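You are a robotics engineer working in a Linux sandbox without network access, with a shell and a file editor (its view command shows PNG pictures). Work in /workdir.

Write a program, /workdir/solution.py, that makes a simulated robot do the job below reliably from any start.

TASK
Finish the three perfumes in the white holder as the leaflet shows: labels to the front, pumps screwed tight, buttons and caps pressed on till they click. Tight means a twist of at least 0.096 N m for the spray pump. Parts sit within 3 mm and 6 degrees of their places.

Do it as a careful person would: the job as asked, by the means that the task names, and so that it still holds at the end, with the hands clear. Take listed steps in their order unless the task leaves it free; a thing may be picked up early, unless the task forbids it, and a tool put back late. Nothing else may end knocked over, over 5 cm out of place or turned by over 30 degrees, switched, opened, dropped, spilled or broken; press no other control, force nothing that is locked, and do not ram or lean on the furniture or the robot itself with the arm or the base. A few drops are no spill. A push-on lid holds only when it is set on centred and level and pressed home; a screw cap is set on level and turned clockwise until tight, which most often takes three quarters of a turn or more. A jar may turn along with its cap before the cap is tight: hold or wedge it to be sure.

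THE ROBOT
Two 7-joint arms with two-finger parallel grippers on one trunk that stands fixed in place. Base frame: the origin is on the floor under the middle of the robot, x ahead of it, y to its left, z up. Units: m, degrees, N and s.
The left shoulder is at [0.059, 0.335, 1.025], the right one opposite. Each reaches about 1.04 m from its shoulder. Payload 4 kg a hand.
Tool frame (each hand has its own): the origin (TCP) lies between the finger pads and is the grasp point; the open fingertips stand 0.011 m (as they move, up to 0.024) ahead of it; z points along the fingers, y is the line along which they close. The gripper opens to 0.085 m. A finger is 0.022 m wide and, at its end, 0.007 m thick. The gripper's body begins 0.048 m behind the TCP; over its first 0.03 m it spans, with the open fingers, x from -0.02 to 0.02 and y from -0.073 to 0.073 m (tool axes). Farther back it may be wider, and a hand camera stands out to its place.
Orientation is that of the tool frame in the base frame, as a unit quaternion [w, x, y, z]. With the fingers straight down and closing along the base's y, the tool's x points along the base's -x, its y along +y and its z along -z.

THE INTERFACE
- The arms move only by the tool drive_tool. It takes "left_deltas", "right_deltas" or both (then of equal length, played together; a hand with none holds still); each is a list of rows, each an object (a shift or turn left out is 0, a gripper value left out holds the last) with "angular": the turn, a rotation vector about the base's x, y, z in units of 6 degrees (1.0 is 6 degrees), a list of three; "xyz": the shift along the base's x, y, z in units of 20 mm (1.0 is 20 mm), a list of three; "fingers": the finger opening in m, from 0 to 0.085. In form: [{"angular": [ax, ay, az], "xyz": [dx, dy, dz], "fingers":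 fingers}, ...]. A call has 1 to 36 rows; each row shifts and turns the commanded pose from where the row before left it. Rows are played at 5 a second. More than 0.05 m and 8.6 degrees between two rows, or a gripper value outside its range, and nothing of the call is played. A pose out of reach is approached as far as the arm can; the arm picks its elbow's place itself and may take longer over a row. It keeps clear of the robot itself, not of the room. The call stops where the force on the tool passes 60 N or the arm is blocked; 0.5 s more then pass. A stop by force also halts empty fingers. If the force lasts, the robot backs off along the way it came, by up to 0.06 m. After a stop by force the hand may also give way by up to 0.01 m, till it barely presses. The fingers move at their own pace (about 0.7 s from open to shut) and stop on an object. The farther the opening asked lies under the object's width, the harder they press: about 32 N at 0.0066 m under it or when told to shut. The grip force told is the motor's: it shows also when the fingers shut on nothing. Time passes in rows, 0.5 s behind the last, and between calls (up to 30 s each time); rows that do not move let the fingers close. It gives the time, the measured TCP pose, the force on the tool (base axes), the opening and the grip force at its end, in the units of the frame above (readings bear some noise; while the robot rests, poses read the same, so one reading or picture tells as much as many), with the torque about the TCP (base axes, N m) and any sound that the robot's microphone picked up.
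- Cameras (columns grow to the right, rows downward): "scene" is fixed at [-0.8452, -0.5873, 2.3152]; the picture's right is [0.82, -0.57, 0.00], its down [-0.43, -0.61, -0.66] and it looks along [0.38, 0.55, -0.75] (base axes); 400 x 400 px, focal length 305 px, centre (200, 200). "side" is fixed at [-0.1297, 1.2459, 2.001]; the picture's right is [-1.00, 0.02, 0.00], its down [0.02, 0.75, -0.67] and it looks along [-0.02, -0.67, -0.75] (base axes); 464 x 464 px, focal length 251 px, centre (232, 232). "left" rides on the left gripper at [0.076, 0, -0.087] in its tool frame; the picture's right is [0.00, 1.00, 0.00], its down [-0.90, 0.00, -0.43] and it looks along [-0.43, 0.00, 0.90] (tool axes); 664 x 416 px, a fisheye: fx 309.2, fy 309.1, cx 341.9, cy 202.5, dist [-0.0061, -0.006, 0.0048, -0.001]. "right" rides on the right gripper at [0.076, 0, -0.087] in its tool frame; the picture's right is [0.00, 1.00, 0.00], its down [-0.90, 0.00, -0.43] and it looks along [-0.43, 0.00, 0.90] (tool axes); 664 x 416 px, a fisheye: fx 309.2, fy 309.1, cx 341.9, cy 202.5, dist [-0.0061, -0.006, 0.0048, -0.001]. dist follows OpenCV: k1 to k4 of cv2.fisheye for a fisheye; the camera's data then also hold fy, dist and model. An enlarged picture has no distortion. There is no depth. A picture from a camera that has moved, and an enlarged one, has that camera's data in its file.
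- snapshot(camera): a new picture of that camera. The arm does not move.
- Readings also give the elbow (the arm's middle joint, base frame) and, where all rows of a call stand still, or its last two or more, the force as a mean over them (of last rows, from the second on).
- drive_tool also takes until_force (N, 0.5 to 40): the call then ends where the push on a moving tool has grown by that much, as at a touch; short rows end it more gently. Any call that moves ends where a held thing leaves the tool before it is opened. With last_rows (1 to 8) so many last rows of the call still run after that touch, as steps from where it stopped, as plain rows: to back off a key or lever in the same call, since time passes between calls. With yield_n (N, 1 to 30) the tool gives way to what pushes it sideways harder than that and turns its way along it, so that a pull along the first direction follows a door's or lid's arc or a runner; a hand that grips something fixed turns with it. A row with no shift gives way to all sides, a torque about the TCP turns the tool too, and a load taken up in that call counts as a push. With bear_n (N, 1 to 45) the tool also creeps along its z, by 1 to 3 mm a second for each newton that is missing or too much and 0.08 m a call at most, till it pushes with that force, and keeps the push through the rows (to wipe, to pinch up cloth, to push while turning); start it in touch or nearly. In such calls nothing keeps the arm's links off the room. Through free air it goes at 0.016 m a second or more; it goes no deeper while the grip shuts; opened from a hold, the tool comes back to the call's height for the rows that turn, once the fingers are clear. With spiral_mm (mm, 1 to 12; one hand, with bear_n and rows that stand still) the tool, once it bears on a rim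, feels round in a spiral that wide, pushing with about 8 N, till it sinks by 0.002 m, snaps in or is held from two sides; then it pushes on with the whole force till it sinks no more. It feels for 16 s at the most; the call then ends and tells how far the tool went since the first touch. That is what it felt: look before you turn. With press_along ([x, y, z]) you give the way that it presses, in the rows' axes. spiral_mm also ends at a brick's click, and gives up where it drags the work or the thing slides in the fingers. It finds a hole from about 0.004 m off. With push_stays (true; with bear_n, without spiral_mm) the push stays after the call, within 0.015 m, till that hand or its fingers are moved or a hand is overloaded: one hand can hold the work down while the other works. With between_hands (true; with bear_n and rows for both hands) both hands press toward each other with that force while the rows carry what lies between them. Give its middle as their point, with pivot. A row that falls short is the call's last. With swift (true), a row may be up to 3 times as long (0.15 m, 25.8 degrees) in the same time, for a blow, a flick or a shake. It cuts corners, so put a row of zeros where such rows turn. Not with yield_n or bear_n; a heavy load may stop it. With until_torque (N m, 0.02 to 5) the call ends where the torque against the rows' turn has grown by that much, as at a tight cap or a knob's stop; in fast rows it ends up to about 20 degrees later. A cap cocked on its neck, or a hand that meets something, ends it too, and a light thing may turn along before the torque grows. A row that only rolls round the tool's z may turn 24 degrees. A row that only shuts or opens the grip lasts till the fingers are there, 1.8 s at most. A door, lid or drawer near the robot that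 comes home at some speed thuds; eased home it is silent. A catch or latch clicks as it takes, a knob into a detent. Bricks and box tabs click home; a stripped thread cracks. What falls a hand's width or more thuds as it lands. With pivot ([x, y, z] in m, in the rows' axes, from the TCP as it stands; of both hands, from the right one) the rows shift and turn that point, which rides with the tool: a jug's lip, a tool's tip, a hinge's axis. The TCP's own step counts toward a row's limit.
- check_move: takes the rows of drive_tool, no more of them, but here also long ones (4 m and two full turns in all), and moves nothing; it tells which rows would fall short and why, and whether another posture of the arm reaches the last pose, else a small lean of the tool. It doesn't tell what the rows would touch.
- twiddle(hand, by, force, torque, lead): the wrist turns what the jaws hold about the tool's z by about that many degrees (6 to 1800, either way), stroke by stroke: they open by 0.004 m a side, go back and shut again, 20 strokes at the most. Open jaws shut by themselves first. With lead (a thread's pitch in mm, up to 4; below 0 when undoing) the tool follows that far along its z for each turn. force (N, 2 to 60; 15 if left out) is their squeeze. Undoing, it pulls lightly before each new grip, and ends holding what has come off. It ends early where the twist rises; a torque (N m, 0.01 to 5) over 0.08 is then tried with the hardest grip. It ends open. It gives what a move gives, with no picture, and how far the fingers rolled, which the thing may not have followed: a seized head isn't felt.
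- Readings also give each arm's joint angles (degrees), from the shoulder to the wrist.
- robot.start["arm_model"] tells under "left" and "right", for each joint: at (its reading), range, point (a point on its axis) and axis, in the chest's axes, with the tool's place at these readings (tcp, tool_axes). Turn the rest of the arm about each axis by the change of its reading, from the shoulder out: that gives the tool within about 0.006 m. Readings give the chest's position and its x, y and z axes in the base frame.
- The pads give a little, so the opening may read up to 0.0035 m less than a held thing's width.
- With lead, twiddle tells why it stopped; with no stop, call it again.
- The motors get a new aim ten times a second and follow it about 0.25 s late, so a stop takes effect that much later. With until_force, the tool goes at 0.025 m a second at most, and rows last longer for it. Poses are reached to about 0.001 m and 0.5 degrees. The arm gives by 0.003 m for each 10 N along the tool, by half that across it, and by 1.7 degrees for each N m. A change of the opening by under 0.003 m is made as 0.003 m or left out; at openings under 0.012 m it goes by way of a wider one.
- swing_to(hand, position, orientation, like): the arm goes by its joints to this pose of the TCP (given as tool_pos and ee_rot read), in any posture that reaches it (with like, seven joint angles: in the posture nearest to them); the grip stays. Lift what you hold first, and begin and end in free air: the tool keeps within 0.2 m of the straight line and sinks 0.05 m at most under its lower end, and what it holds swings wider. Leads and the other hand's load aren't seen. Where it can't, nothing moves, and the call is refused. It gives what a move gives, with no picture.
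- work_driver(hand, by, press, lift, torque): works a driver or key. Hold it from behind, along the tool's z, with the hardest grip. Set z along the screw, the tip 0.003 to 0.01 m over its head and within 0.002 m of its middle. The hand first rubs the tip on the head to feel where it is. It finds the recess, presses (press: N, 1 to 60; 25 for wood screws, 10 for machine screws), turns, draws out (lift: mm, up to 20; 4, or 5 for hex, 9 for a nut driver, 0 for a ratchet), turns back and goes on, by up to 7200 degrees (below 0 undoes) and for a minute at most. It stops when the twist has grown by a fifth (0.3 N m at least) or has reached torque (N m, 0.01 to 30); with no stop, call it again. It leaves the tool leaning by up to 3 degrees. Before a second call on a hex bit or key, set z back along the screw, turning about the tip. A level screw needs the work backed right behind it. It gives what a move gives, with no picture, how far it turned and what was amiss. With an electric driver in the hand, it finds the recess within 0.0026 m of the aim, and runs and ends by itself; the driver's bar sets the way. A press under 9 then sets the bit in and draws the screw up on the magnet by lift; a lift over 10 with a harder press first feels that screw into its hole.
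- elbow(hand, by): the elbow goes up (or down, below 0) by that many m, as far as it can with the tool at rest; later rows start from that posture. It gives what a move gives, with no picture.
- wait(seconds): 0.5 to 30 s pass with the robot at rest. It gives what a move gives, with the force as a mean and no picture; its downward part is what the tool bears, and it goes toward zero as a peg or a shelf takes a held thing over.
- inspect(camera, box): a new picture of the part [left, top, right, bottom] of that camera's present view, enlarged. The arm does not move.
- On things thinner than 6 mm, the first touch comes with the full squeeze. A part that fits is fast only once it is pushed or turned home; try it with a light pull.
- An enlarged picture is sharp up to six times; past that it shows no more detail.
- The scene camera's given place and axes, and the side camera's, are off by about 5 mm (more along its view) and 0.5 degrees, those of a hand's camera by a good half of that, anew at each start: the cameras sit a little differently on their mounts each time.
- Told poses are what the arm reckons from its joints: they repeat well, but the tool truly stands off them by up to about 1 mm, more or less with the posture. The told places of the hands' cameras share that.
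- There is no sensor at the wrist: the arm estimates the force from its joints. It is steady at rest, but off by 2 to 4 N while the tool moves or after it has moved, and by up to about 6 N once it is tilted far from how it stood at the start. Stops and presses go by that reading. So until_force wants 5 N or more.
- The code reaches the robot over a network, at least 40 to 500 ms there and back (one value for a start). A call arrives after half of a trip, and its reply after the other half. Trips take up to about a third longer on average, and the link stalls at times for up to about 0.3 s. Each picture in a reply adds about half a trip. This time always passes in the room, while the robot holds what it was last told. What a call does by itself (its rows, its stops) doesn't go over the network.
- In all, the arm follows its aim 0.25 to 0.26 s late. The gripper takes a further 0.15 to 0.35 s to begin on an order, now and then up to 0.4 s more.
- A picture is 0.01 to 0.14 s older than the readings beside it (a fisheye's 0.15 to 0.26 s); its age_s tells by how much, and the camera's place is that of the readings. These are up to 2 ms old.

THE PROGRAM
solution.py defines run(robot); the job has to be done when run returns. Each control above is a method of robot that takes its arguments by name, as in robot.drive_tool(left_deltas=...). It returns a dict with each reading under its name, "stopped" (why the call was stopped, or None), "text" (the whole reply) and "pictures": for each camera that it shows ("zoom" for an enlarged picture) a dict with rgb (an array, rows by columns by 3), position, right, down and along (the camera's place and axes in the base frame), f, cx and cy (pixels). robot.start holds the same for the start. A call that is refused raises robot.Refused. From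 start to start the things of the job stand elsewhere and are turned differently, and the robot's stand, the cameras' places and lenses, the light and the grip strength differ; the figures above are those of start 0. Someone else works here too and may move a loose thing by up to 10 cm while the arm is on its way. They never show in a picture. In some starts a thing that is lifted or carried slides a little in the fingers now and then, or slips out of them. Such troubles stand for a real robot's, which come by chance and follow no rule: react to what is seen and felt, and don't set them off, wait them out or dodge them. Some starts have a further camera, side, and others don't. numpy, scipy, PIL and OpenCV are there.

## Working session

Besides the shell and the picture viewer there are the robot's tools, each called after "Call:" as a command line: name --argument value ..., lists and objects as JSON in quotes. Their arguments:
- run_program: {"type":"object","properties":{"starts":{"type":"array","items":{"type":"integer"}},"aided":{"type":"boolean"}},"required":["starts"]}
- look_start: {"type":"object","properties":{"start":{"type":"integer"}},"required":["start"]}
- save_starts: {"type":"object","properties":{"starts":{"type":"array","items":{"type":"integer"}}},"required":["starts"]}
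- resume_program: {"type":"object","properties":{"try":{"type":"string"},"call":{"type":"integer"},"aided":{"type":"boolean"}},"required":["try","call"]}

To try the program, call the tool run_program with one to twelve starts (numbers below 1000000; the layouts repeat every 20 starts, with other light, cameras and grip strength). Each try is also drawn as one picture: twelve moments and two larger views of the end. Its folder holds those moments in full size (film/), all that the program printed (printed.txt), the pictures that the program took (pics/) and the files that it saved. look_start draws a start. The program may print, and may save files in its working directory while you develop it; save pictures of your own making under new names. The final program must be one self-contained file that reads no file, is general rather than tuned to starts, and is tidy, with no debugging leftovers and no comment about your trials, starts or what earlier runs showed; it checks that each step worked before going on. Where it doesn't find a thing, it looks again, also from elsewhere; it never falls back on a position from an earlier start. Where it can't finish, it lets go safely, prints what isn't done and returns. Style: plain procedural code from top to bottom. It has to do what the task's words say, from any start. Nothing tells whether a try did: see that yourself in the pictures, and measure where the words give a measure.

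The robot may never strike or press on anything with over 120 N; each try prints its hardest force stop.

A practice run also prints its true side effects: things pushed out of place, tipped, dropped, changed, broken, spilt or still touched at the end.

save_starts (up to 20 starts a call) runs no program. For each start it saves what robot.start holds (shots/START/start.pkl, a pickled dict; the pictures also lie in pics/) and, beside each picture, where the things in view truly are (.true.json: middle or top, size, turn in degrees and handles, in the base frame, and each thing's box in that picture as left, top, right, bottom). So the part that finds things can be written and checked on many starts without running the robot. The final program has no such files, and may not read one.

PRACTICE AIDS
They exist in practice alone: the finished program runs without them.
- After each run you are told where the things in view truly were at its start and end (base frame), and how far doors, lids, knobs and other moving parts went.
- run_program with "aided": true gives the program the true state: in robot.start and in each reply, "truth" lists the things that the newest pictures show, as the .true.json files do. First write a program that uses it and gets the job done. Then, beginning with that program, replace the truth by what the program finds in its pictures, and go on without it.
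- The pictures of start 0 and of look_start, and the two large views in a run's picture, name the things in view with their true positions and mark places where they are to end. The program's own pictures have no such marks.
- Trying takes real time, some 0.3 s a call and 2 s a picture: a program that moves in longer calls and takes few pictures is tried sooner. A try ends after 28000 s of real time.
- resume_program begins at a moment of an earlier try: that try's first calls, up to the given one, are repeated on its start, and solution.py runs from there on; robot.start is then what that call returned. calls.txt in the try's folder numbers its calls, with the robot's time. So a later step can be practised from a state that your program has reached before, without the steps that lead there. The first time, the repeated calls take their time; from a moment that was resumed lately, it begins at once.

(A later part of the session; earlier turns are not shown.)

```bash
cd /workdir && cat src/g_clear.py src/h_look.py
```

```text
# ------------------------------------------------------------- keeping clear
# What stands on the table is kept as a map of heights in mm, with cells of 1 mm.

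def map_clutter(views, things):
    """Map all that is not part of the job: low things near the robot, boards that lean back farther off."""
    cells = ground()
    bare = np.any([lookup(view, ~foreign(view), cells) for view in views], 0)
    unseen = ~np.any([lookup(view, np.ones(view['rgb'].shape[:2]), cells) for view in views], 0) & (cells[..., 0] > 0.9)
    other = (np.any([lookup(view, unexplained(view, things, 0.005), cells) for view in views], 0) | unseen) & ~bare
    other = cv2.morphologyEx(other.astype(np.uint8), cv2.MORPH_OPEN, np.ones((3, 3)))
    other = cv2.morphologyEx(other, cv2.MORPH_CLOSE, np.ones((3, 3))) > 0
    depth = np.arange(len(cells))[:, None] * 4
    depth = cv2.dilate((depth - np.maximum.accumulate(depth * ~other)).astype(np.uint16), np.ones((1, 11)))
    S['clutter'] = (other * np.clip(2 * depth * (cells[..., 0] > 0.76), 50, 280)).astype(np.uint16)


def cell(points):
    return ((np.asarray(points)[..., :2] - MAP[0]) / MM).astype(int)


def skylines(without=(), also=()):
    """The map of heights, grown by each of the margins; `also` adds things as (key, pose)."""
    top = np.kron(S['clutter'], np.ones((4, 4), np.uint16))
    things = [(key, T) for key, T in S['things'].items() if key not in without] + list(also)
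    solids = [place(T, hull) for (_, kind), T in things for hull in form_of(kind, T)['hulls']]
    for solid in sorted(solids, key=lambda solid: solid[:, 2].max()):
        cv2.fillConvexPoly(top, cv2.convexHull(cell(solid)[:, ::-1].astype(np.int32)), round((solid[:, 2].max() - TABLE) / MM))
    return [cv2.dilate(top + (top > 0) * np.uint16(min(m, 2)), cv2.getStructuringElement(cv2.MORPH_ELLIPSE, (2 * m + 1,) * 2)) for m in MARGINS]


def above(skyline, points):
    """How far the points lie above the map."""
    i, j = np.moveaxis(cell(points), -1, 0)
    return points[..., 2] - TABLE - MM * skyline[i.clip(0, skyline.shape[0] - 1), j.clip(0, skyline.shape[1] - 1)]


def room(maps, points):
    """The widest margin (mm) by which the points are clear of everything, or 0."""
    if points[:, 2].min() < TABLE + 0.001:
        return 0
    return next((m for m, skyline in zip(MARGINS[::-1], maps[::-1]) if above(skyline, points).min() > 0), 0)


def skin(box, spacing):
    sides = [np.linspace(a, b, 2 + int((b - a) / spacing)) for a, b in box]
    points = np.stack(np.meshgrid(*sides), -1).reshape(-1, 3)
    return points[((points == box[:, 0]) | (points == box[:, 1])).any(1)]


@functools.cache
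def hand_points(opening):
    """Points all over the hand; its body gets some room to spare."""
    boxes = gripper(opening)
    return np.vstack([skin(box, 0.004) for box in boxes[:4]] + [skin(box, 0.008) for box in boxes[4:9]]
                     + [skin(box + [-0.004, 0.004], 0.013) for box in boxes[9:]])


def part_points(kind, hold):
    """Points all over a part in the hand."""
    return place(hold, np.vstack([skin(np.column_stack([hull.min(0), hull.max(0)]), 0.006) for hull in SHAPES[kind]['hulls']]))


def twist(hand, T):
    """How far the hand's heading is from the middle of the wrist's range."""
    return wrap(hand_angles(T[:3, :3])[0] - bearing(hand, T[:3, 3]))


def awkward(hand):
    """Whether the arm has swung its shoulder over or wound up its wrist."""
    shoulder, lift, _, _, forearm, wrist, _ = joints(hand)
    return abs(shoulder) > 110 or lift < 0 or abs(forearm) > 90 or wrist < 0


def straighten(hand):
    """Bring an empty arm back into its plain posture, high over the table, if there is a way."""
    for by in (0.15, -0.15, 0):
        drive(hand, [at_height(tool(hand), max(tool(hand)[2, 3], 1.03))])
        S['aim'][hand] = tool(hand)
        if tool(hand)[2, 3] > 0.98 or not by:
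            break
        note(hand, S['robot'].elbow(hand=hand, by=by))
    for x, z, orientation in ((0.5, 1.06, [0, 1, 0, 0]), (0.66, 1.12, [0, 0.906, 0, 0.423])):
        with contextlib.suppress(S['robot'].Refused):
            position = [x, 0.8 * S['shoulder'][hand][1], z]
            return note(hand, S['robot'].swing_to(hand=hand, position=position, orientation=orientation, like=POSTURE))


def clearings(skyline):
    """How far each cell of the ground is from the nearest thing."""
    return cv2.distanceTransform((skyline[2::4, 2::4] == 0).astype(np.uint8), cv2.DIST_L2, 5) * 0.004


def exposure(path, space):
    """What a load risks along these points: the longer, the higher and the nearer to an edge or a thing, the more."""
    points = (path[1:] + path[:-1]) / 2
    fall = np.maximum(points[:, 2] - TABLE - 0.02, 0)
    edge = np.maximum(points[:, :2] - S['edges'], 0).min(1)
    thing = map_coordinates(space, cell(points).T / 4, order=0, mode='nearest')
    harm = (fall + 0.03) * (1 + 2 * np.exp(-thing / 0.04) + 10 * np.exp(-edge / (0.02 + 0.5 * fall)))
    return harm @ np.maximum(np.linalg.norm(np.diff(path, axis=0), axis=1) / PACE[True], 0.5)


def hug(hand, stops, maps, points, space=None):
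    """Poses along a track of (x, y, z, heading, tilt, lean) vectors that pass over everything, as (risk, stops, poses).

    They keep to each of the maps in turn. With `space` the hand is loaded, and stays low."""
    loaded = space is not None
    counts = [max(1, int(np.ceil(max(np.linalg.norm((v - u)[:2]) / PACE[loaded] * 2, np.linalg.norm((v - u)[3:]) / 3.9))))
              for u, v in zip(stops, stops[1:])]
    vectors = np.vstack([np.linspace(u, v, n, endpoint=False) for u, v, n in zip(stops, stops[1:], counts)] + [stops[-1]])
    poses = [pose(v[:3], hand_turn(*v[3:])) for v in vectors]
    gaps = [above(maps[min(n // 2, len(maps) - 1)], place(T, points)).min() for n, T in enumerate(poses)]
    heights = maximum_filter1d(vectors[:, 2] - gaps + 0.015, 5)
    if not loaded:
        heights = np.maximum(heights + 0.005, [aloft(hand, T)[2, 3] for T in poses])
    poses = [at_height(T, z) for T, z in zip(poses, heights)]
    if not all(0.26 < stretch(hand, T) < 0.731 for T in poses[1:]):
        return np.inf, stops, poses
    path = np.array([stops[0][:3], *(T[:3, 3] for T in poses), stops[-1][:3]])
    return exposure(path, space) if loaded else len(poses), stops, poses


def tracks(hand, a, b, maps, points, loaded):
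    """Tracks from a to b, the best first: direct, turning halfway, and for a load also by the safest way round."""
    outward = ((a[:3] + b[:3]) / 2 - S['shoulder'][hand]) * [1, 1, 0]
    x, y, _ = S['shoulder'][hand] + unit(outward) * np.clip(np.linalg.norm(outward), 0.48, 0.56)
    x = max(x, S['edges'][0] + 0.06 if loaded else 0)
    halfway = [np.r_[x, y, (a[2] + b[2]) / 2, v[3], (a[4:] + b[4:]) / 2 * loaded] for v in (a, b)]
    space = clearings(maps[0]) if loaded else None
    found = [hug(hand, np.array(stops), maps, points, space) for stops in (np.linspace(a, b, 4), [a, *halfway, b])]
    random = np.random.default_rng(0)
    for spread in (1, 0.7, 0.5, 0.3) * loaded:
        best = min(found, key=lambda track: track[0])[1]
        scatter = random.normal(0, spread, (20, 4, 6)) * np.r_[0.06, 0.06, 0, (b - a)[3:] / 3] * [[0], [1], [1], [0]]
        low, high = np.sort([a, b], 0) + np.outer((-1, 1), (1, 1, 1, 0, 0, 0))
        found.append(min((hug(hand, np.clip(best + noise, low, high), maps, points, space) for noise in scatter), key=lambda track: track[0]))
    return [poses for risk, _, poses in sorted(found, key=lambda track: track[0]) if risk < np.inf]


def ways(hand, start, goal, maps, points, loaded):
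    """Paths that go straight up, across and straight down, the best first."""
    a, b = (np.r_[T[:3, 3], hand_angles(T[:3, :3])] for T in (start, goal))
    wound = twist(hand, start)
    if start is S['aim'][hand] and not awkward(hand):
        roll = -joints(hand)[6] * np.sign(S['shoulder'][hand][1])
        wound = roll + wrap(wound - roll)
    turn = twist(hand, goal) + bearing(hand, b[:3]) - wound - bearing(hand, a[:3])
    # A load that starts close to something may draw away from it before it rises.
    hemmed = sum(above(skyline, place(start, points)).min() < -0.01 for skyline in maps[1:]) * loaded
    for turn in [turn, turn - 360 * np.sign(turn)][:1 + (abs(turn) > 20)]:
        b[3] = a[3] + turn
        for poses in tracks(hand, a, b, maps[-1 - hemmed:], points, loaded):
            yield poses[:-1:2] + [poses[-1], goal]


def thinned(path):
    return path[:-2:1 + len(path) // 12] + path[-2:]


def travel(hand, goal, then=(), fingers=None):
    """Go through free air to `goal`, in a posture from which the poses `then` can be reached."""
    loaded = S['held'] is not None
    if awkward(hand) and not loaded:
        straighten(hand)
    points = hand_points(round(max(width(hand), fingers or 0), 3))
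    if loaded:
        points = np.vstack([points, part_points(S['held'][0][1], S['held'][1])])
    for way in ways(hand, S['aim'][hand], goal, skylines(), points, loaded):
        if feasible(hand, thinned(way) + list(then)):
            for leg, opening in ((way[:1], None), (way[1:-1], fingers)) + ((way[-1:], None),) * (not loaded):
                if opening or any(not np.allclose(T, S['aim'][hand], atol=3e-4) for T in leg):
                    if drive(hand, leg, 1.1 * PACE[loaded], opening)['stopped']:
                        raise Trouble('a move was stopped: %s' % S['now']['stopped'])
            if loaded:
                drive(hand, way[-1:], 0.005, until_force=10)
            return True
    return False


def park(hand):
    """Take a hand out of the other's way."""
    goal = pose((0.46, 0.52 * np.sign(S['shoulder'][hand][1]), 1.05), hand_turn(0))
    if hand in S['out'] and not travel(hand, goal):
        raise Trouble('the %s hand cannot be moved aside' % hand)
    S['out'].discard(hand)


def use(hand):
    park(HANDS[1 - HANDS.index(hand)])
    S['out'].add(hand)


def strain(hand, T):
    """How awkward a pose is for an arm; infinite if it is out of reach."""
    if not in_reach(hand, T):
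        return np.inf
    return (max(0, stretch(hand, T) - 0.66) / 0.06) ** 2 + (abs(twist(hand, T)) / 150) ** 4


# ------------------------------------------------------------------ looking

def prepare(hand):
    """Calibrate a hand's camera, with the bare table behind the fingers."""
    use(hand)
    for y in (0.44, 0.3, 0.15) if hand == 'left' else (-0.12, -0.04, -0.2):
        if travel(hand, pose((0.6, y, 1.02), hand_turn(0, 45)), fingers=0.085):
            S['tag'] = 'finger'
            if calibrate(hand, zoom(hand, place(tool(hand), 0.005 * Z), 0.12)):
                return
    raise Trouble('the %s camera does not show its fingers' % hand)


def tiles(shift):
    """Pictures of the whole table from above."""
    views = []
    for hand, row in (('left', (0.66, 0.44, 0.22, 0.0)), ('right', (-0.22, -0.44))):
        if hand not in S['hue']:
            prepare(hand)
        use(hand)
        for y in row:
            spot = np.array([0.575, y, 1.09]) + shift
            if travel(hand, pose(spot, hand_turn(0, 17)), fingers=0.085):
                S['tag'] = 'tile'
                views.append(zoom(hand, np.array([0.68, spot[1], TABLE]), 0.44))
    return views


def survey(shift):
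    """Find the things that are not yet in their places, and map the rest of the table; gives the pictures."""
    views = tiles(shift)
    if not S['hue']:
        for hand in HANDS:
            learn_table(hand, [view for view in views if view['hand'] == hand])
        learn_edges(views)
    things = {key: T for key, T in S['things'].items() if key in S['fitted'] | S['seated']}
    identify(views, things)
    S['things'].update(things)
    map_clutter(views, S['things'])
    return views


def peer(point, sides, slant, size, without=()):
    """A close picture of a point from one of the sides (compass angles, the best first), slanted from the vertical."""
    maps, options = skylines(without), []
    for rank, side in enumerate(sides):
        eye = point + rot(Z, side) @ (np.tan(np.radians(slant)), 0, 1) * (1.03 - point[2])
        hiding = 3 * (above(maps[1], np.linspace(point, eye, 100)[2:]).min() < 0)
        for hand, heading, tilt in itertools.product(HANDS, range(0, 360, 30), (0, 20, 40)):
            R = hand_turn(heading, tilt)
            T = pose(eye - R @ S['mount'][hand][:3, 3], R)
            right, down, ahead = (point - eye) @ (T @ S['mount'][hand])[:3, :3]
            if -0.45 * ahead < down < 0.05 * ahead and abs(right) < 0.6 * ahead and in_reach(hand, T):
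                effort = np.linalg.norm(rotvec(R @ tool(hand)[:3, :3].T)) / 180 + 0.5 * (hand not in S['out'])
                options.append((hiding + 0.3 * (rank // 2) + strain(hand, T) + effort, hand, T))
    for _, hand, T in sorted(options, key=lambda option: option[0])[:12]:
        use(hand)
        if travel(hand, T):
            return zoom(hand, point, size)
    raise Trouble('there is no way to look closely')


def reversed_ends(kind, T):
    """A bottle turned half round, or a cap or button with its ends swapped."""
    centre = SHAPES[kind]['centre']
    return T @ pose(centre, rot(Z if kind == 'bottle' else X, 180)) @ pose(-centre)


def others(key):
    return {other: T for other, T in S['things'].items() if other != key}


def credit(view, kind, T):
    """A factor on the evidence for a fit: a label that faces the camera must show the strokes of its name."""
    if kind != 'bottle' or unit(eye_in(view, T))[0] > -0.2:
        return 1.0
    y, z = np.meshgrid(np.arange(-14, 14.1, 0.5), np.r_[39:46:0.5, 48:52:0.5])
    light = map_coordinates(shades(view)[..., 0], project(view, place(T, np.dstack([0 * y - 15.1, y, z]) * MM)).T[::-1], order=1).T
    name, blank = (np.percentile(abs(np.diff(band)), 70) for band in np.split(light, [14]))
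    return np.clip((name - blank) / 0.012, 0.6, 1.6)


def close_fit(view, kind, T):
    """The best fit of a part near T to a close picture, in whichever way it rests, as (pose, clearness)."""
    rests = [moved(A, [*middle(kind, T)[:2], TABLE]) for A in attitudes(kind)]
    if not any((abs(T - A)[2, 2:] < (0.05, 0.002)).all() for A in rests):
        rests = [T]
    guesses = [spun(A, middle(kind, A), turn) for A in rests for turn in range(0, 1 if looks_round(kind, A) else 360, 90)]
    fits = [sharpen([view], kind, fit_near([view], kind, guess, 0.009, 45)[1]) for guess in guesses]
    if kind != 'pump':
        guess = reversed_ends(kind, max(fits, key=lambda fit: fit[2])[0])
        fits.append(sharpen([view], kind, fit_near([view], kind, guess, 0.003, 10)[1]))
    return max(fits, key=lambda fit: fit[2] * credit(view, kind, fit[0]))[:2]


def telling_side(kind, T):
    """The way from which a part shows how it is turned: a bottle's label, or the foot of a lying part."""
    return -T[:3, 0] if looks_round(kind, T) or (kind == 'bottle' and abs(T[2, 0]) < 0.7) else -T[:3, 2]


def examine(key, T):
    """Look closely whether a part is at T, and note just how it rests."""
    colour, kind = key
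    unclear = []
    for _ in range(3):
        sides = [azimuth(telling_side(kind, T)) + a + b for a in (0, 30, -30, 50, -50) for b in (0, 180)]
        sides = [side for side in sides if all(abs(wrap(side - other)) > 40 for other in unclear)]
        S['tag'] = key
        view = among(peer(middle(kind, T), sides, 35, 0.04 + 2.4 * SHAPES[kind]['radius'], [key]), others(key))
        T, clear = close_fit(view, kind, T)
        log('examine', key, T[:3, 3], T[:3, 2], clear, shares([view], kind, T))
        if clear < 0.2 or colour_of([view], kind, T) != colour:
            return False
        side = azimuth(view['T'][:3, 3] - middle(kind, T))
        if clear < 0.42:
            unclear.append(side)
        elif kind == 'pump' or looks_round(kind, T) or abs(np.cos(np.radians(side - azimuth(telling_side(kind, T))))) > 0.55:
            S['things'][key] = T
            return True
    return False


def tumbles(kind):
    """The ways in which a fallen part may be turned, also if it leans on something; its middle is at the origin."""
    leans = [angle * Y for angle in (0, 12, -12, 24, -24)] + [angle * X for angle in (12, -12, 24, -24) if kind == 'bottle']
    turns = [rot(Z, turn) @ rot(lean) @ A[:3, :3] for A in attitudes(kind) + [pose()] * (kind == 'pump')
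             for lean in leans for turn in range(0, 360, 15)]
    return [pose(-R @ MARKS[kind][0] * MM, R) for R in turns]


def rough_fits(views, key, point):
    """The poses near a point in which several pictures may show a fallen part, the likeliest first."""
    colour, kind = key
    points = np.array([point + flat_grid(0.085, 0.003) + z * Z for z in np.arange(0.006, 0.1, 0.003)])
    masks = [cv2.dilate(np.uint8(coloured(view, colour, kind, True)), np.ones((9, 9))) for view in views]
    points = points[sum(lookup(view, mask, points) for view, mask in zip(views, masks)) >= 2]
    points = points[above(cv2.dilate(skylines([key])[0], np.ones((81, 81))), points) < 3.2 * MARKS[kind][1] * MM]
    for (_, other), T in others(key).items():
        points = points[np.linalg.norm(points - middle(other, T), axis=1) > 0.016 * (other in STEPS)]
    blocks, found = np.round((points - point - 0.025 * Z) / 0.05) @ (1, 10, 100), []
    for block in (points[blocks == n] for n in np.unique(blocks)):
        fits = [search(views, SHAPES[kind], [moved(T, block.mean(0))], block - block.mean(0), 0.003) for T in tumbles(kind)]
        fits = [fit for fit in fits if place(fit[1], SHAPES[kind]['corners'])[:, 2].min() > TABLE - 0.008]
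        found += [(0.95 ** n * evidence, T) for n, (evidence, T) in enumerate(sorted(fits, key=lambda fit: -fit[0])[:25])]
    return [T for _, T in sorted(found, key=lambda fit: -fit[0])]


def free_fit(views, key, point):
    """The best fit to several pictures of a part that lies near a point in any way, as (clearness, pose)."""
    colour, kind = key
    rough, fits = rough_fits(views, key, point), [(0, 0, None)]
    for T in rough[:80] + [reversed_ends(kind, T) for T in rough[:20 * (kind != 'pump')]]:
        T = refine(views, SHAPES[kind], T, pose(middle(kind, T)), (4, 4, 4, 8, 8, 8), 0.004)[0]
        # The pictures do not agree to the millimetre, so each is judged by itself.
        _, clear, evidence = zip(*(refine([view], SHAPES[kind], T, view['T'], (2, 2, 0, 0, 0, 0), 0.002) for view in views))
        if colour_of(views, kind, T) == colour:
            fits.append((np.dot(evidence, [credit(view, kind, T) for view in views]), np.median(clear), T))
    return max(fits, key=lambda fit: fit[0])[1:]


def probe(key, point):
    """Look from three sides for a part that may have fallen onto or against something near a point."""
    point = np.r_[point[:2], TABLE]
    S['tag'] = 'probe', key, point
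    views = [among(peer(point + 0.03 * Z, side + np.array([0, 20, -20, 40, -40]), 30, 0.24), others(key)) for side in (180, 60, -60)]
    clear, T = free_fit(views, key, point)
    log('probe', key, point, None if T is None else (T[:3, 3].round(4).tolist(), T[:3, 2].round(2).tolist()), clear)
    if clear > 0.365:
        S['things'][key], S['fallen'][key] = T, middle(key[1], T)
    return clear > 0.365


def search_table(key, shift):
    """Survey the table for a part, and look closely at whatever may be it; tells whether it was found."""
    S['things'].pop(key, None)
    views = survey(shift)
    T = S['things'].pop(key, None)
    if ((key in S['fallen'] and probe(key, S['fallen'].pop(key))) or (T is not None and examine(key, T))
            or any(examine(key, T) for T in leads(views, key, S['things'])[:4])):
        map_clutter(views, S['things'])
    return key in S['things']


def locate(key):
    """Make sure where a part is; if it is not where it was, search the table for it, and then the holder."""
    if not ((key in S['things'] and examine(key, S['things'][key])) or any(search_table(key, shift) for shift in LOOKOUTS)
            or any(probe(key, place(S['things'][HOLDER], y * Y)) for y in POCKETS.values())):
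        S['searches'][key] += 1
        raise Trouble('it is nowhere to be seen')
```

```bash
cd /workdir && cat src/i_plan.py src/k_job.py src/dbg.py src/x_drop.py
```

```text
# ----------------------------------------------------------- planning grasps

def support(key):
    colour, kind = key
    return HOLDER if kind == 'bottle' else (colour, SEATS[kind][0])


def seat(key, below=None):
    """Where a part belongs on the thing below it."""
    colour, kind = key
    if below is None:
        below = S['things'][support(key)] if support(key) in S['fitted'] else seat(support(key))
    return below @ pose((0, POCKETS[colour] * (kind == 'bottle'), SEATS[kind][1] * MM))


def pad_pose(span, tilt, low, depth):
    """The tool in a part's frame, with the pads' lowest corner at `low` and their foremost `depth` past the axis."""
    R, side = hand_turn(0, tilt), np.copysign(1, tilt)
    corners = np.array([(-0.011, 0, fingertip(span)), (0.011, 0, fingertip(span))]) @ R.T
    return pose((side * (depth - (side * corners[:, 0]).max()), 0, low - corners[:, 2].min()), R)


def with_openings(kind, G, span, cost, **more):
    """A grasp with the fingers opened wide, and with them opened just enough."""
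    return [dict(G=G, span=span, opening=round(span + spare, 3), kind=kind, cost=cost + extra, **more)
            for spare, extra in ((0.011, 0), (0.006, 0.7))]


def stand_off(kind, U, hold, span):
    """The least shift from the seat at which the camera sees the seat past the fingers and the part in them."""
    ahead = rot(Z, hand_angles(U[:3, :3])[0]) @ X
    offsets = np.array(list(itertools.product(range(-30, 61, 5), (0, 12, 24))))
    shifts = ((offsets[:, 1:] + SEATS[kind][2] + 10) * Z - offsets[:, :1] * ahead) * MM
    ring = (U @ hold)[:3, 3] + circle(0, 0, *AIMS[kind][::-1])[1:] * MM
    points = place(np.linalg.inv(U), (ring - shifts[:, None]).reshape(-1, 3))
    angles = np.degrees(np.arctan2(*(points - EYE).T[::2]))
    seen = (-58 < angles) & (angles < 5) & ~hidden(shape(boxes=jaws(span)), points, EYE, 0.0005)
    seen &= ~hidden(SHAPES[kind], *(place(np.linalg.inv(hold), p) for p in (points, EYE)), 0.001)
    return shifts[(np.minimum(seen.reshape(len(shifts), -1).mean(1), 0.9) - np.linalg.norm(offsets, axis=1) / 200).argmax()]


@functools.cache
def fitting_grasps(kind):
    """The grasps in which a part can be put in its place."""
    width_mm, (bottom, top), lows, depths = GRIPS[kind]
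    sides = ((0, 46), (180, 46), (90, 30), (270, 30)) if kind == 'bottle' else ((0, width_mm),)
    found = []
    for (turn, span), tilt, low, depth in itertools.product(sides, TILTS, lows, depths):
        G = pose(R=rot(Z, turn)) @ pad_pose(span * MM, tilt, low * MM, depth * MM)
        x, _, z = place(np.linalg.inv(G), np.outer(np.arange(bottom, top) + 0.5, Z) * MM).T
        past = (fingertip(span * MM) - z)[(abs(x) < 0.0105) & (z < fingertip(span * MM) - 0.001)] / MM
        if len(past) >= 6:
            shallow = 3 * np.exp(-past.mean() / 1.8) + 1.8 / (1 + (past.max() / (0.24 * width_mm)) ** 8)
            cost = shallow + 2 * max(0, 1 - len(past) / min(top - bottom, 20)) + 0.01 * abs(depth - 11)
            trouble = abs(tilt - 30 * (kind == 'button')) / 150 + (abs(tilt) / 100) ** 8 + 2.5 * (tilt < 0)
            away = stand_off(kind, G, np.linalg.inv(G), span * MM) @ G[:3, :3]
            found += with_openings(kind, G, span * MM, cost, trouble=trouble, away=away)
    return found


@functools.cache
def shifting_grasps(kind):
    """The grasps in which a part can be set down elsewhere: also from its other end, end to end, by its tube or its boss."""
    found = list(fitting_grasps(kind))
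    if kind != 'pump':
        centre = SHAPES[kind]['centre']
        found += [dict(way, G=pose(centre, rot(X, 180)) @ pose(-centre) @ way['G']) for way in found]
    if kind in ('cap', 'button'):
        length = SHAPES[kind]['corners'][:, 2].max()
        for flip, depth, aside in itertools.product((90, -90), GRIPS[kind][3][:2], (0, 7, -7)):
            G = pose((fingertip(length) - depth * MM, aside * MM, length / 2), rot(X, flip) @ hand_turn(0, -90))
            found += with_openings(kind, G, length, 0.5 + abs(aside) / 7)
    if kind == 'pump':
        collar = [(22.2, tilt, 3 + (depth + 10) * np.tan(np.radians(tilt - 90)), depth, cost)
                  for tilt in (100, 105, 110) for depth, cost in ((10, 0.5), (6.5, 1.2), (4, 2.5))]
        tube = [(3, tilt, low, 8, cost) for tilt in (60, 75, 90, 100, 110, 125) for low, cost in ((-38, 2.8), (-52, 3.0))]
        for (span, tilt, low, depth, cost), flip in itertools.product(collar + tube + [(14, 100, 17.5, 5, 3.8)], (1, -1)):
            found += with_openings(kind, pad_pose(span * MM, flip * tilt, low * MM, depth * MM), span * MM, cost)
    return found


def way_out(U):
    """The steepest way up along the pads."""
    return unit(Z - U[:3, 1] * U[2, 1])


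def over(hand, U):
    """The pose from which the fingers come down on a grasp; where the arm's reach ends, it lies a little nearer."""
    T = moved(U, HOVER * way_out(U))
    return moved(T, -max(0, stretch(hand, T) - 0.72) * unit(T[:3, 3] - WRIST * T[:3, 2] - S['shoulder'][hand]))


def cramp(maps, U, shifts, points):
    """What it costs that the points come close to other things while the tool moves by these shifts."""
    return CRAMP[room(maps, (place(U, points) + np.array(shifts)[:, None]).reshape(-1, 3))]


def stances(T, way, maps, key=None):
    """The poses that hold a part at T in this grasp (with `key`: on its seat), as (cost, hand, pose), the best first."""
    hold, found = np.linalg.inv(way['G']), []
    points = np.vstack([hand_points(way['opening']), hand_points(way['span'])[:400]])
    for spin in [0] if way['kind'] == 'bottle' else range(0, 360, 15 if abs(T[2, 2]) > 0.9 else 6):
        U = T @ pose(R=rot(Z, spin)) @ way['G']
        if U[2, 2] > (0.05 if key else -0.15) or abs(U[2, 1]) > 0.45:
            continue
        away = U[:3, :3] @ way['away'] if key else HOVER * way_out(U)
        efforts = [(max(strain(hand, U), strain(hand, moved(U, away * (1 if key else 0.2)))), hand) for hand in HANDS]
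        if min(efforts)[0] < np.inf:
            cost = cramp(maps, U, [0 * Z, away * 0.4, away], points) + 3 * abs(U[2, 1])
            if key:
                cost += way['trouble'] + cramp(maps, U, [away, away * [0.5, 0.5, 1]], part_points(key[1], hold))
            else:
                cost += 1.5 * (1 + U[2, 2])
            found += [(cost + effort, hand, U) for effort, hand in efforts if cost + effort < np.inf]
    return sorted(found, key=lambda stance: stance[0])


def own_stack(key):
    return [other for other in S['fitted'] if other[0] == key[0]] + [key]


def pairs(way, picks, puts):
    """The best ways to pick and put with one hand, as (cost, hand, grasp, pick pose, put pose)."""
    return [(way['cost'] + pick[0] + put[0] + 0.2 * (hand not in S['out']), hand, way, pick[2], put[2]) for hand in HANDS
            for pick in [pick for pick in picks if pick[1] == hand][:2] for put in [put for put in puts if put[1] == hand][:5:2]]


def direct_plans(key, T):
    """Ways to bring a part from T to its seat, the best first."""
    here, there, found = skylines([key]), skylines(own_stack(key)), []
    for way in fitting_grasps(key[1]):
        picks = stances(T, way, here)
        if picks:
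            found += pairs(way, picks, stances(seat(key), way, there, key))
    return sorted(found, key=lambda plan: plan[0])


def takeable(key, without=(), also=()):
    """Whether there is room to take a part where it is, were some things gone and others there."""
    maps = skylines([key, *without], also)
    return any(stances(S['things'][key], way, maps) for way in shifting_grasps(key[1]))


def free_space(key):
    """How much room a part would have in each cell of the ground."""
    return np.minimum(np.minimum(clearings(skylines([key])[0]), (ground()[..., :2] - S['edges']).min(-1) + 0.02), 0.1)


def free_places(key, near):
    """Poses in which a part could rest on the table with room all round it."""
    cells, space = ground(), free_space(key)
    merit = np.where(on_table(cells, 0.05) & (cells[..., 0] < 0.72) & (space > 0.04),
                     space - 0.08 * np.linalg.norm(cells - near, axis=-1) - 0.15 * abs(cells[..., 0] - 0.58), -np.inf)
    found = []
    while len(found) < 4 and merit.max() > -np.inf:
        found.append(cells[np.unravel_index(merit.argmax(), merit.shape)])
        merit[np.linalg.norm(cells - found[-1], axis=-1) < 0.1] = -np.inf
    rests = attitudes(key[1])[:None if key[1] == 'bottle' else 2]
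    return [spun(moved(A, spot), spot, turn) for spot in found for A in rests
            for turn in range(0, 1 if looks_round(key[1], A) else 360, 45)]


def relay_plans(key, T):
    """Ways to set a part down where it can be taken better, the best first; the cost counts the way on from there."""
    maps, found = skylines([key]), []
    picks = [(way, stances(T, way, maps)) for way in shifting_grasps(key[1])]
    picks = sorted((pick for pick in picks if pick[1]), key=lambda pick: pick[0]['cost'] + pick[1][0][0])[:50 if key[1] == 'bottle' else 10]
    for there in free_places(key, T[:3, 3]):
        plans = [plan for way, stance in picks for plan in pairs(way, stance, stances(there, way, maps))]
        if plans:
            lying = 2 * (key[1] == 'bottle' and not upright(there))
            found.append((min(plan[0] for plan in plans) + lying + 2 * np.linalg.norm((there - T)[:3, 3]), there, plans))
    good = []
    for _, there, plans in sorted(found, key=lambda option: option[0])[:30]:
        onward = min([plan[0] for plan in direct_plans(key, there)[:1]] + [6])
        good += [(plan[0] + onward, *plan[1:]) for plan in plans]
        if onward < 2 and len(good) > 20:
            break
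    return sorted(good, key=lambda plan: plan[0])


def push_ways(key):
    """The shifts by which a part could be pushed without meeting anything, each with its cost; the best first."""
    T, skyline, space, found = S['things'][key], skylines([key])[0], free_space(key), []
    for angle, length in itertools.product(range(0, 360, 15), (0.03, 0.06, 0.1)):
        shift = rot(Z, angle) @ X * length
        met = (above(skyline, place(T, SHAPES[key[1]]['corners']) + np.linspace([0 * Z], [shift], 20)) < -0.004).sum(1)
        end = middle(key[1], T) + shift
        if met.max() <= met[0] and on_table(end, 0.05):
            found.append((10 * length + 10 * abs(end[0] - 0.6) - 100 * min(space[tuple(cell(end) // 4)], 0.05), shift))
    return sorted(found, key=lambda way: way[0])


def push_plans(key):
    """Ways to push a part with shut fingers to where it has more room, as (cost, hand, pose, shift); the best first."""
    T, points, found = S['things'][key], hand_points(0.0), []
    maps, around = skylines([key]), skylines()
    foot = np.r_[middle(key[1], T)[:2], max(TABLE, place(T, SHAPES[key[1]]['corners'])[:, 2].min()) + 0.0025]
    for cost, shift in push_ways(key):
        ahead = rot(Z, azimuth(shift))
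        for heading, roll, pitch, aside in itertools.product(range(0, 360, 90), (0, 15, -15, 32, -32), (0, -15, -32, 15), (0, 6, -6)):
            R = ahead @ rot((roll, pitch, 0)) @ hand_turn(heading)
            tips = points[:400] @ R.T
            U = pose(foot + ahead @ Y * aside * MM - fingertip(0) * R[:, 2] * [1, 1, 0] - tips[:, 2].min() * Z, R)
            backs = (moved(U, -back * unit(shift)) for back in np.arange(0.012, 0.048, 0.003))
            U = next((U for U in backs if above(around[0], tips + U[:3, 3]).min() > 0), None)
            for hand in HANDS * (U is not None):
                effort = max(strain(hand, U), strain(hand, moved(U, shift))) + np.hypot(roll, pitch) / 40 + abs(aside) / 8
                if effort < np.inf:
                    effort += cramp(around, U, [0 * Z, 0.02 * Z, 0.05 * Z], points) / 2 + cramp(maps, U, np.linspace(0, shift, 8), points)
                    found += [(cost + effort, hand, U, shift)] * bool(effort < np.inf)
        if len(found) > 30:
            break
    return sorted(found, key=lambda plan: plan[0])


# ------------------------------------------------------------------- the job

def attempt(what, action, *arguments):
    """Run an action; if it goes wrong, say so. Tells whether it went through."""
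    try:
        action(*arguments)
    except (Trouble, S['robot'].Refused) as trouble:
        print('%s: %s' % (what, trouble))
        log('TROUBLE', what, trouble)
        return False
    return True


def free_hands():
    """After a mishap, set down what is held and draw the hands back from the work."""
    for hand in list(S['out']):
        for _ in range(2):
            if S['held'] and holding(hand):
                attempt('setting down', put_aside, hand)
        if S['held'] and holding(hand):
            drive(hand, [at_height(tool(hand), TABLE)], 0.005, until_force=8)
            grip(hand, S['span'] + 0.011)
        if S['held']:
            S['fallen'][S['held'][0]], S['held'] = (tool(hand) @ S['held'][1])[:3, 3], None
        draw_back(hand)


def find_holder():
    for shift in LOOKOUTS:
        survey(shift)
        if HOLDER in S['things']:
            return
    raise Trouble('it is nowhere to be seen')


def find_missing():
    """Search for the parts whose place is not known, so that nothing runs into them."""
    for key in PARTS:
        if key not in S['things'] and S['searches'][key] < 2:
            attempt('%s %s' % key, locate, key)


def look_ahead():
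    """Move the parts that no hand could take once the perfumes stand in the holder."""
    for key in PARTS:
        standing = [(other, seat(other)) for other in PARTS if other != key and STEPS.index(other[1]) <= STEPS.index(key[1])]
        if key in S['things'] and not takeable(key, PARTS, standing) and not attempt('%s %s' % key, clear_away, key):
            free_hands()


def do_step(kind):
    """Fit this kind of part to each perfume that is ready for it. A part that gives trouble waits for its next turn."""
    for _, key in itertools.product(range(8), PARTS):
        if key[1] == kind and key not in S['fitted'] and ready(key):
            checkpoint(key)
            find_missing()
            if key in S['things'] and not attempt('%s %s' % key, fit, key):
                free_hands()


def run(robot):
    if not resume(robot):
        begin(robot)
    try:
        if HOLDER in S['things'] or attempt('holder', find_holder):
            find_missing()
            look_ahead()
            for kind in STEPS:
                do_step(kind)
    except Exception as error:
        log('ERROR', __import__('traceback').format_exc())
        print('cannot go on: %r' % error)
        attempt('letting go', free_hands)
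    for hand in HANDS:
        attempt('%s hand' % hand, park, hand)
    for colour, kind in PARTS:
        if (colour, kind) not in S['fitted']:
            print('not done: the %s of the %s perfume' % (kind, colour))

import pickle, time
LOG = open('log.txt', 'w')
def log(*a):
    print(*[np.round(x, 4).tolist() if isinstance(x, np.ndarray) else (round(x, 4) if isinstance(x, float) else x) for x in a], file=LOG, flush=True)
_zoom = zoom
CNT = [0]
def zoom(hand, centre, size):
    v = _zoom(hand, centre, size)
    CNT[0] += 1
    w = {k: x for k, x in v.items() if k not in ('rgb', 'maps', 'covers')}
    w['png'] = cv2.imencode('.jpg', v['rgb'][:, :, ::-1], [1, 97, cv2.IMWRITE_JPEG_SAMPLING_FACTOR, cv2.IMWRITE_JPEG_SAMPLING_FACTOR_444])[1]
    w['rigid'] = True; w['centre'] = centre; w['truth'] = S['now'].get('truth'); w['tag'] = S.get('tag'); w['world'] = {k: S.get(k) for k in ('things', 'hue', 'edges', 'held', 'fitted', 'span')}
    pickle.dump(w, open('v%03d.pkl' % CNT[0], 'wb'))
    log('  zoom', CNT[0], hand, S.get('tag') if isinstance(S.get('tag'), str) else S.get('tag')[:2])
    return v
_note = note
def note(hand, reply, aim=None):
    r = _note(hand, reply, aim)
    extra = {k: v for k, v in reply.items() if not k.startswith(('left_', 'right_', 'chest', 'left joints', 'right joints', 'stopped in')) and k not in ('t', 'text', 'pictures', 'truth', 'stopped')}
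    log('   ', hand[0], reply['t'], tool(hand)[:3, 3], np.round(hand_angles(tool(hand)[:3, :3]), 1), 'err', None if aim is None else np.round(1000 * (tool(hand) - aim)[:3, 3], 1), 'F', force(hand), 'M', reply[hand + '_ft_torque'], 'w', width(hand), 'J', ' '.join('%d' % j for j in joints(hand)), ';', reply['stopped'] or '', extra or '')
    return r
_feasible = feasible
def feasible(hand, path):
    rows = [row for row, _ in rows_through(S['aim'][hand], path)]
    try:
        t = S['robot'].check_move(**{hand + '_deltas': rows})['text']
    except S['robot'].Refused as e:
        log('    refused', e); return False
    if 'fall short' in t: log('    check', len(rows), t[:150])
    return 'fall short' not in t
def say(r): log('      TEXT', ' | '.join(l for l in r['text'].split('\n') if not l.startswith(('left_', 'right_', 'chest', 't:', 'left joints', 'right joints'))))
NCP = [0]
def checkpoint(key):
    NCP[0] += 1
    if NCP[0] > 45 or S['now']['t'] > 3200: raise SystemExit('too many attempts')
    log('CHECKPOINT', NCP[0], key, S['now']['t'], 'cpu', round(time.process_time()))
    state = {k: v for k, v in S.items() if k not in ('robot', 'now', 'lens')}
    state['lens'] = {h: dict(p, rgb=np.zeros(p['rgb'].shape, np.uint8)) for h, p in S['lens'].items()}
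    import gzip; pickle.dump(state, gzip.open('s%03d.pkl.gz' % NCP[0], 'wb'))
RESUME = None
def resume(robot):
    if RESUME:
        import gzip; S.update(pickle.load(gzip.open(RESUME, 'rb')), robot=robot, now=robot.start)
    return RESUME

# practice only: the fingers are opened on the way, to see how the program picks up after a dropped part
DROP = dict(done=set(), rng=None)
_put = put_in_place
def put_in_place(hand, key, opening, T):
    if DROP['rng'] is None: DROP['rng'] = np.random.default_rng(int(S['lens']['left']['rgb'].sum()))
    r = DROP['rng']; kind = key[1]
    if key in DROP['done'] or r.random() > {'bottle': 0.55, 'pump': 0.9, 'button': 0.3, 'cap': 0.3}[kind]:
        DROP['done'].add(key)
        return _put(hand, key, opening, T)
    DROP['done'].add(key)
    points = np.vstack([hand_points(round(width(hand), 3)), part_points(kind, S['held'][1])])
    for _ in range(10):
        V = seating_pose(key, T, S['things'][support(key)])
        topple = kind == 'bottle' and r.random() < 0.25
        V = moved(V, np.array([-0.09 if topple else r.uniform(-0.06, 0.03), r.uniform(-0.04, 0.04), 0]))
        if topple: V = pose(V[:3, 3], rot(X, r.choice([-35, 35])) @ V[:3, :3])
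        elif kind == 'pump': V = pose(V[:3, 3], rot(V[:3, 1], r.uniform(0, 40) * (V[2, 2] > -0.6) * -np.sign(np.cross(V[:3, 2], Z) @ V[:3, 1])) @ V[:3, :3])
        V = moved(V, (r.uniform(0.012, 0.025) - above(skylines()[-1], place(V, points)).min()) * Z)
        if travel(hand, V): break
    grip(hand, S['span'] + 0.006); rest(hand)
    log('DROP', key, (tool(hand) @ S['held'][1])[:3, 3], 'holder', S['things'][HOLDER][:3, 3])
    raise Trouble('dropped for practice')
_do = do_step
def do_step(kind):
    if kind in ('bottle', 'pump'): _do(kind)
```

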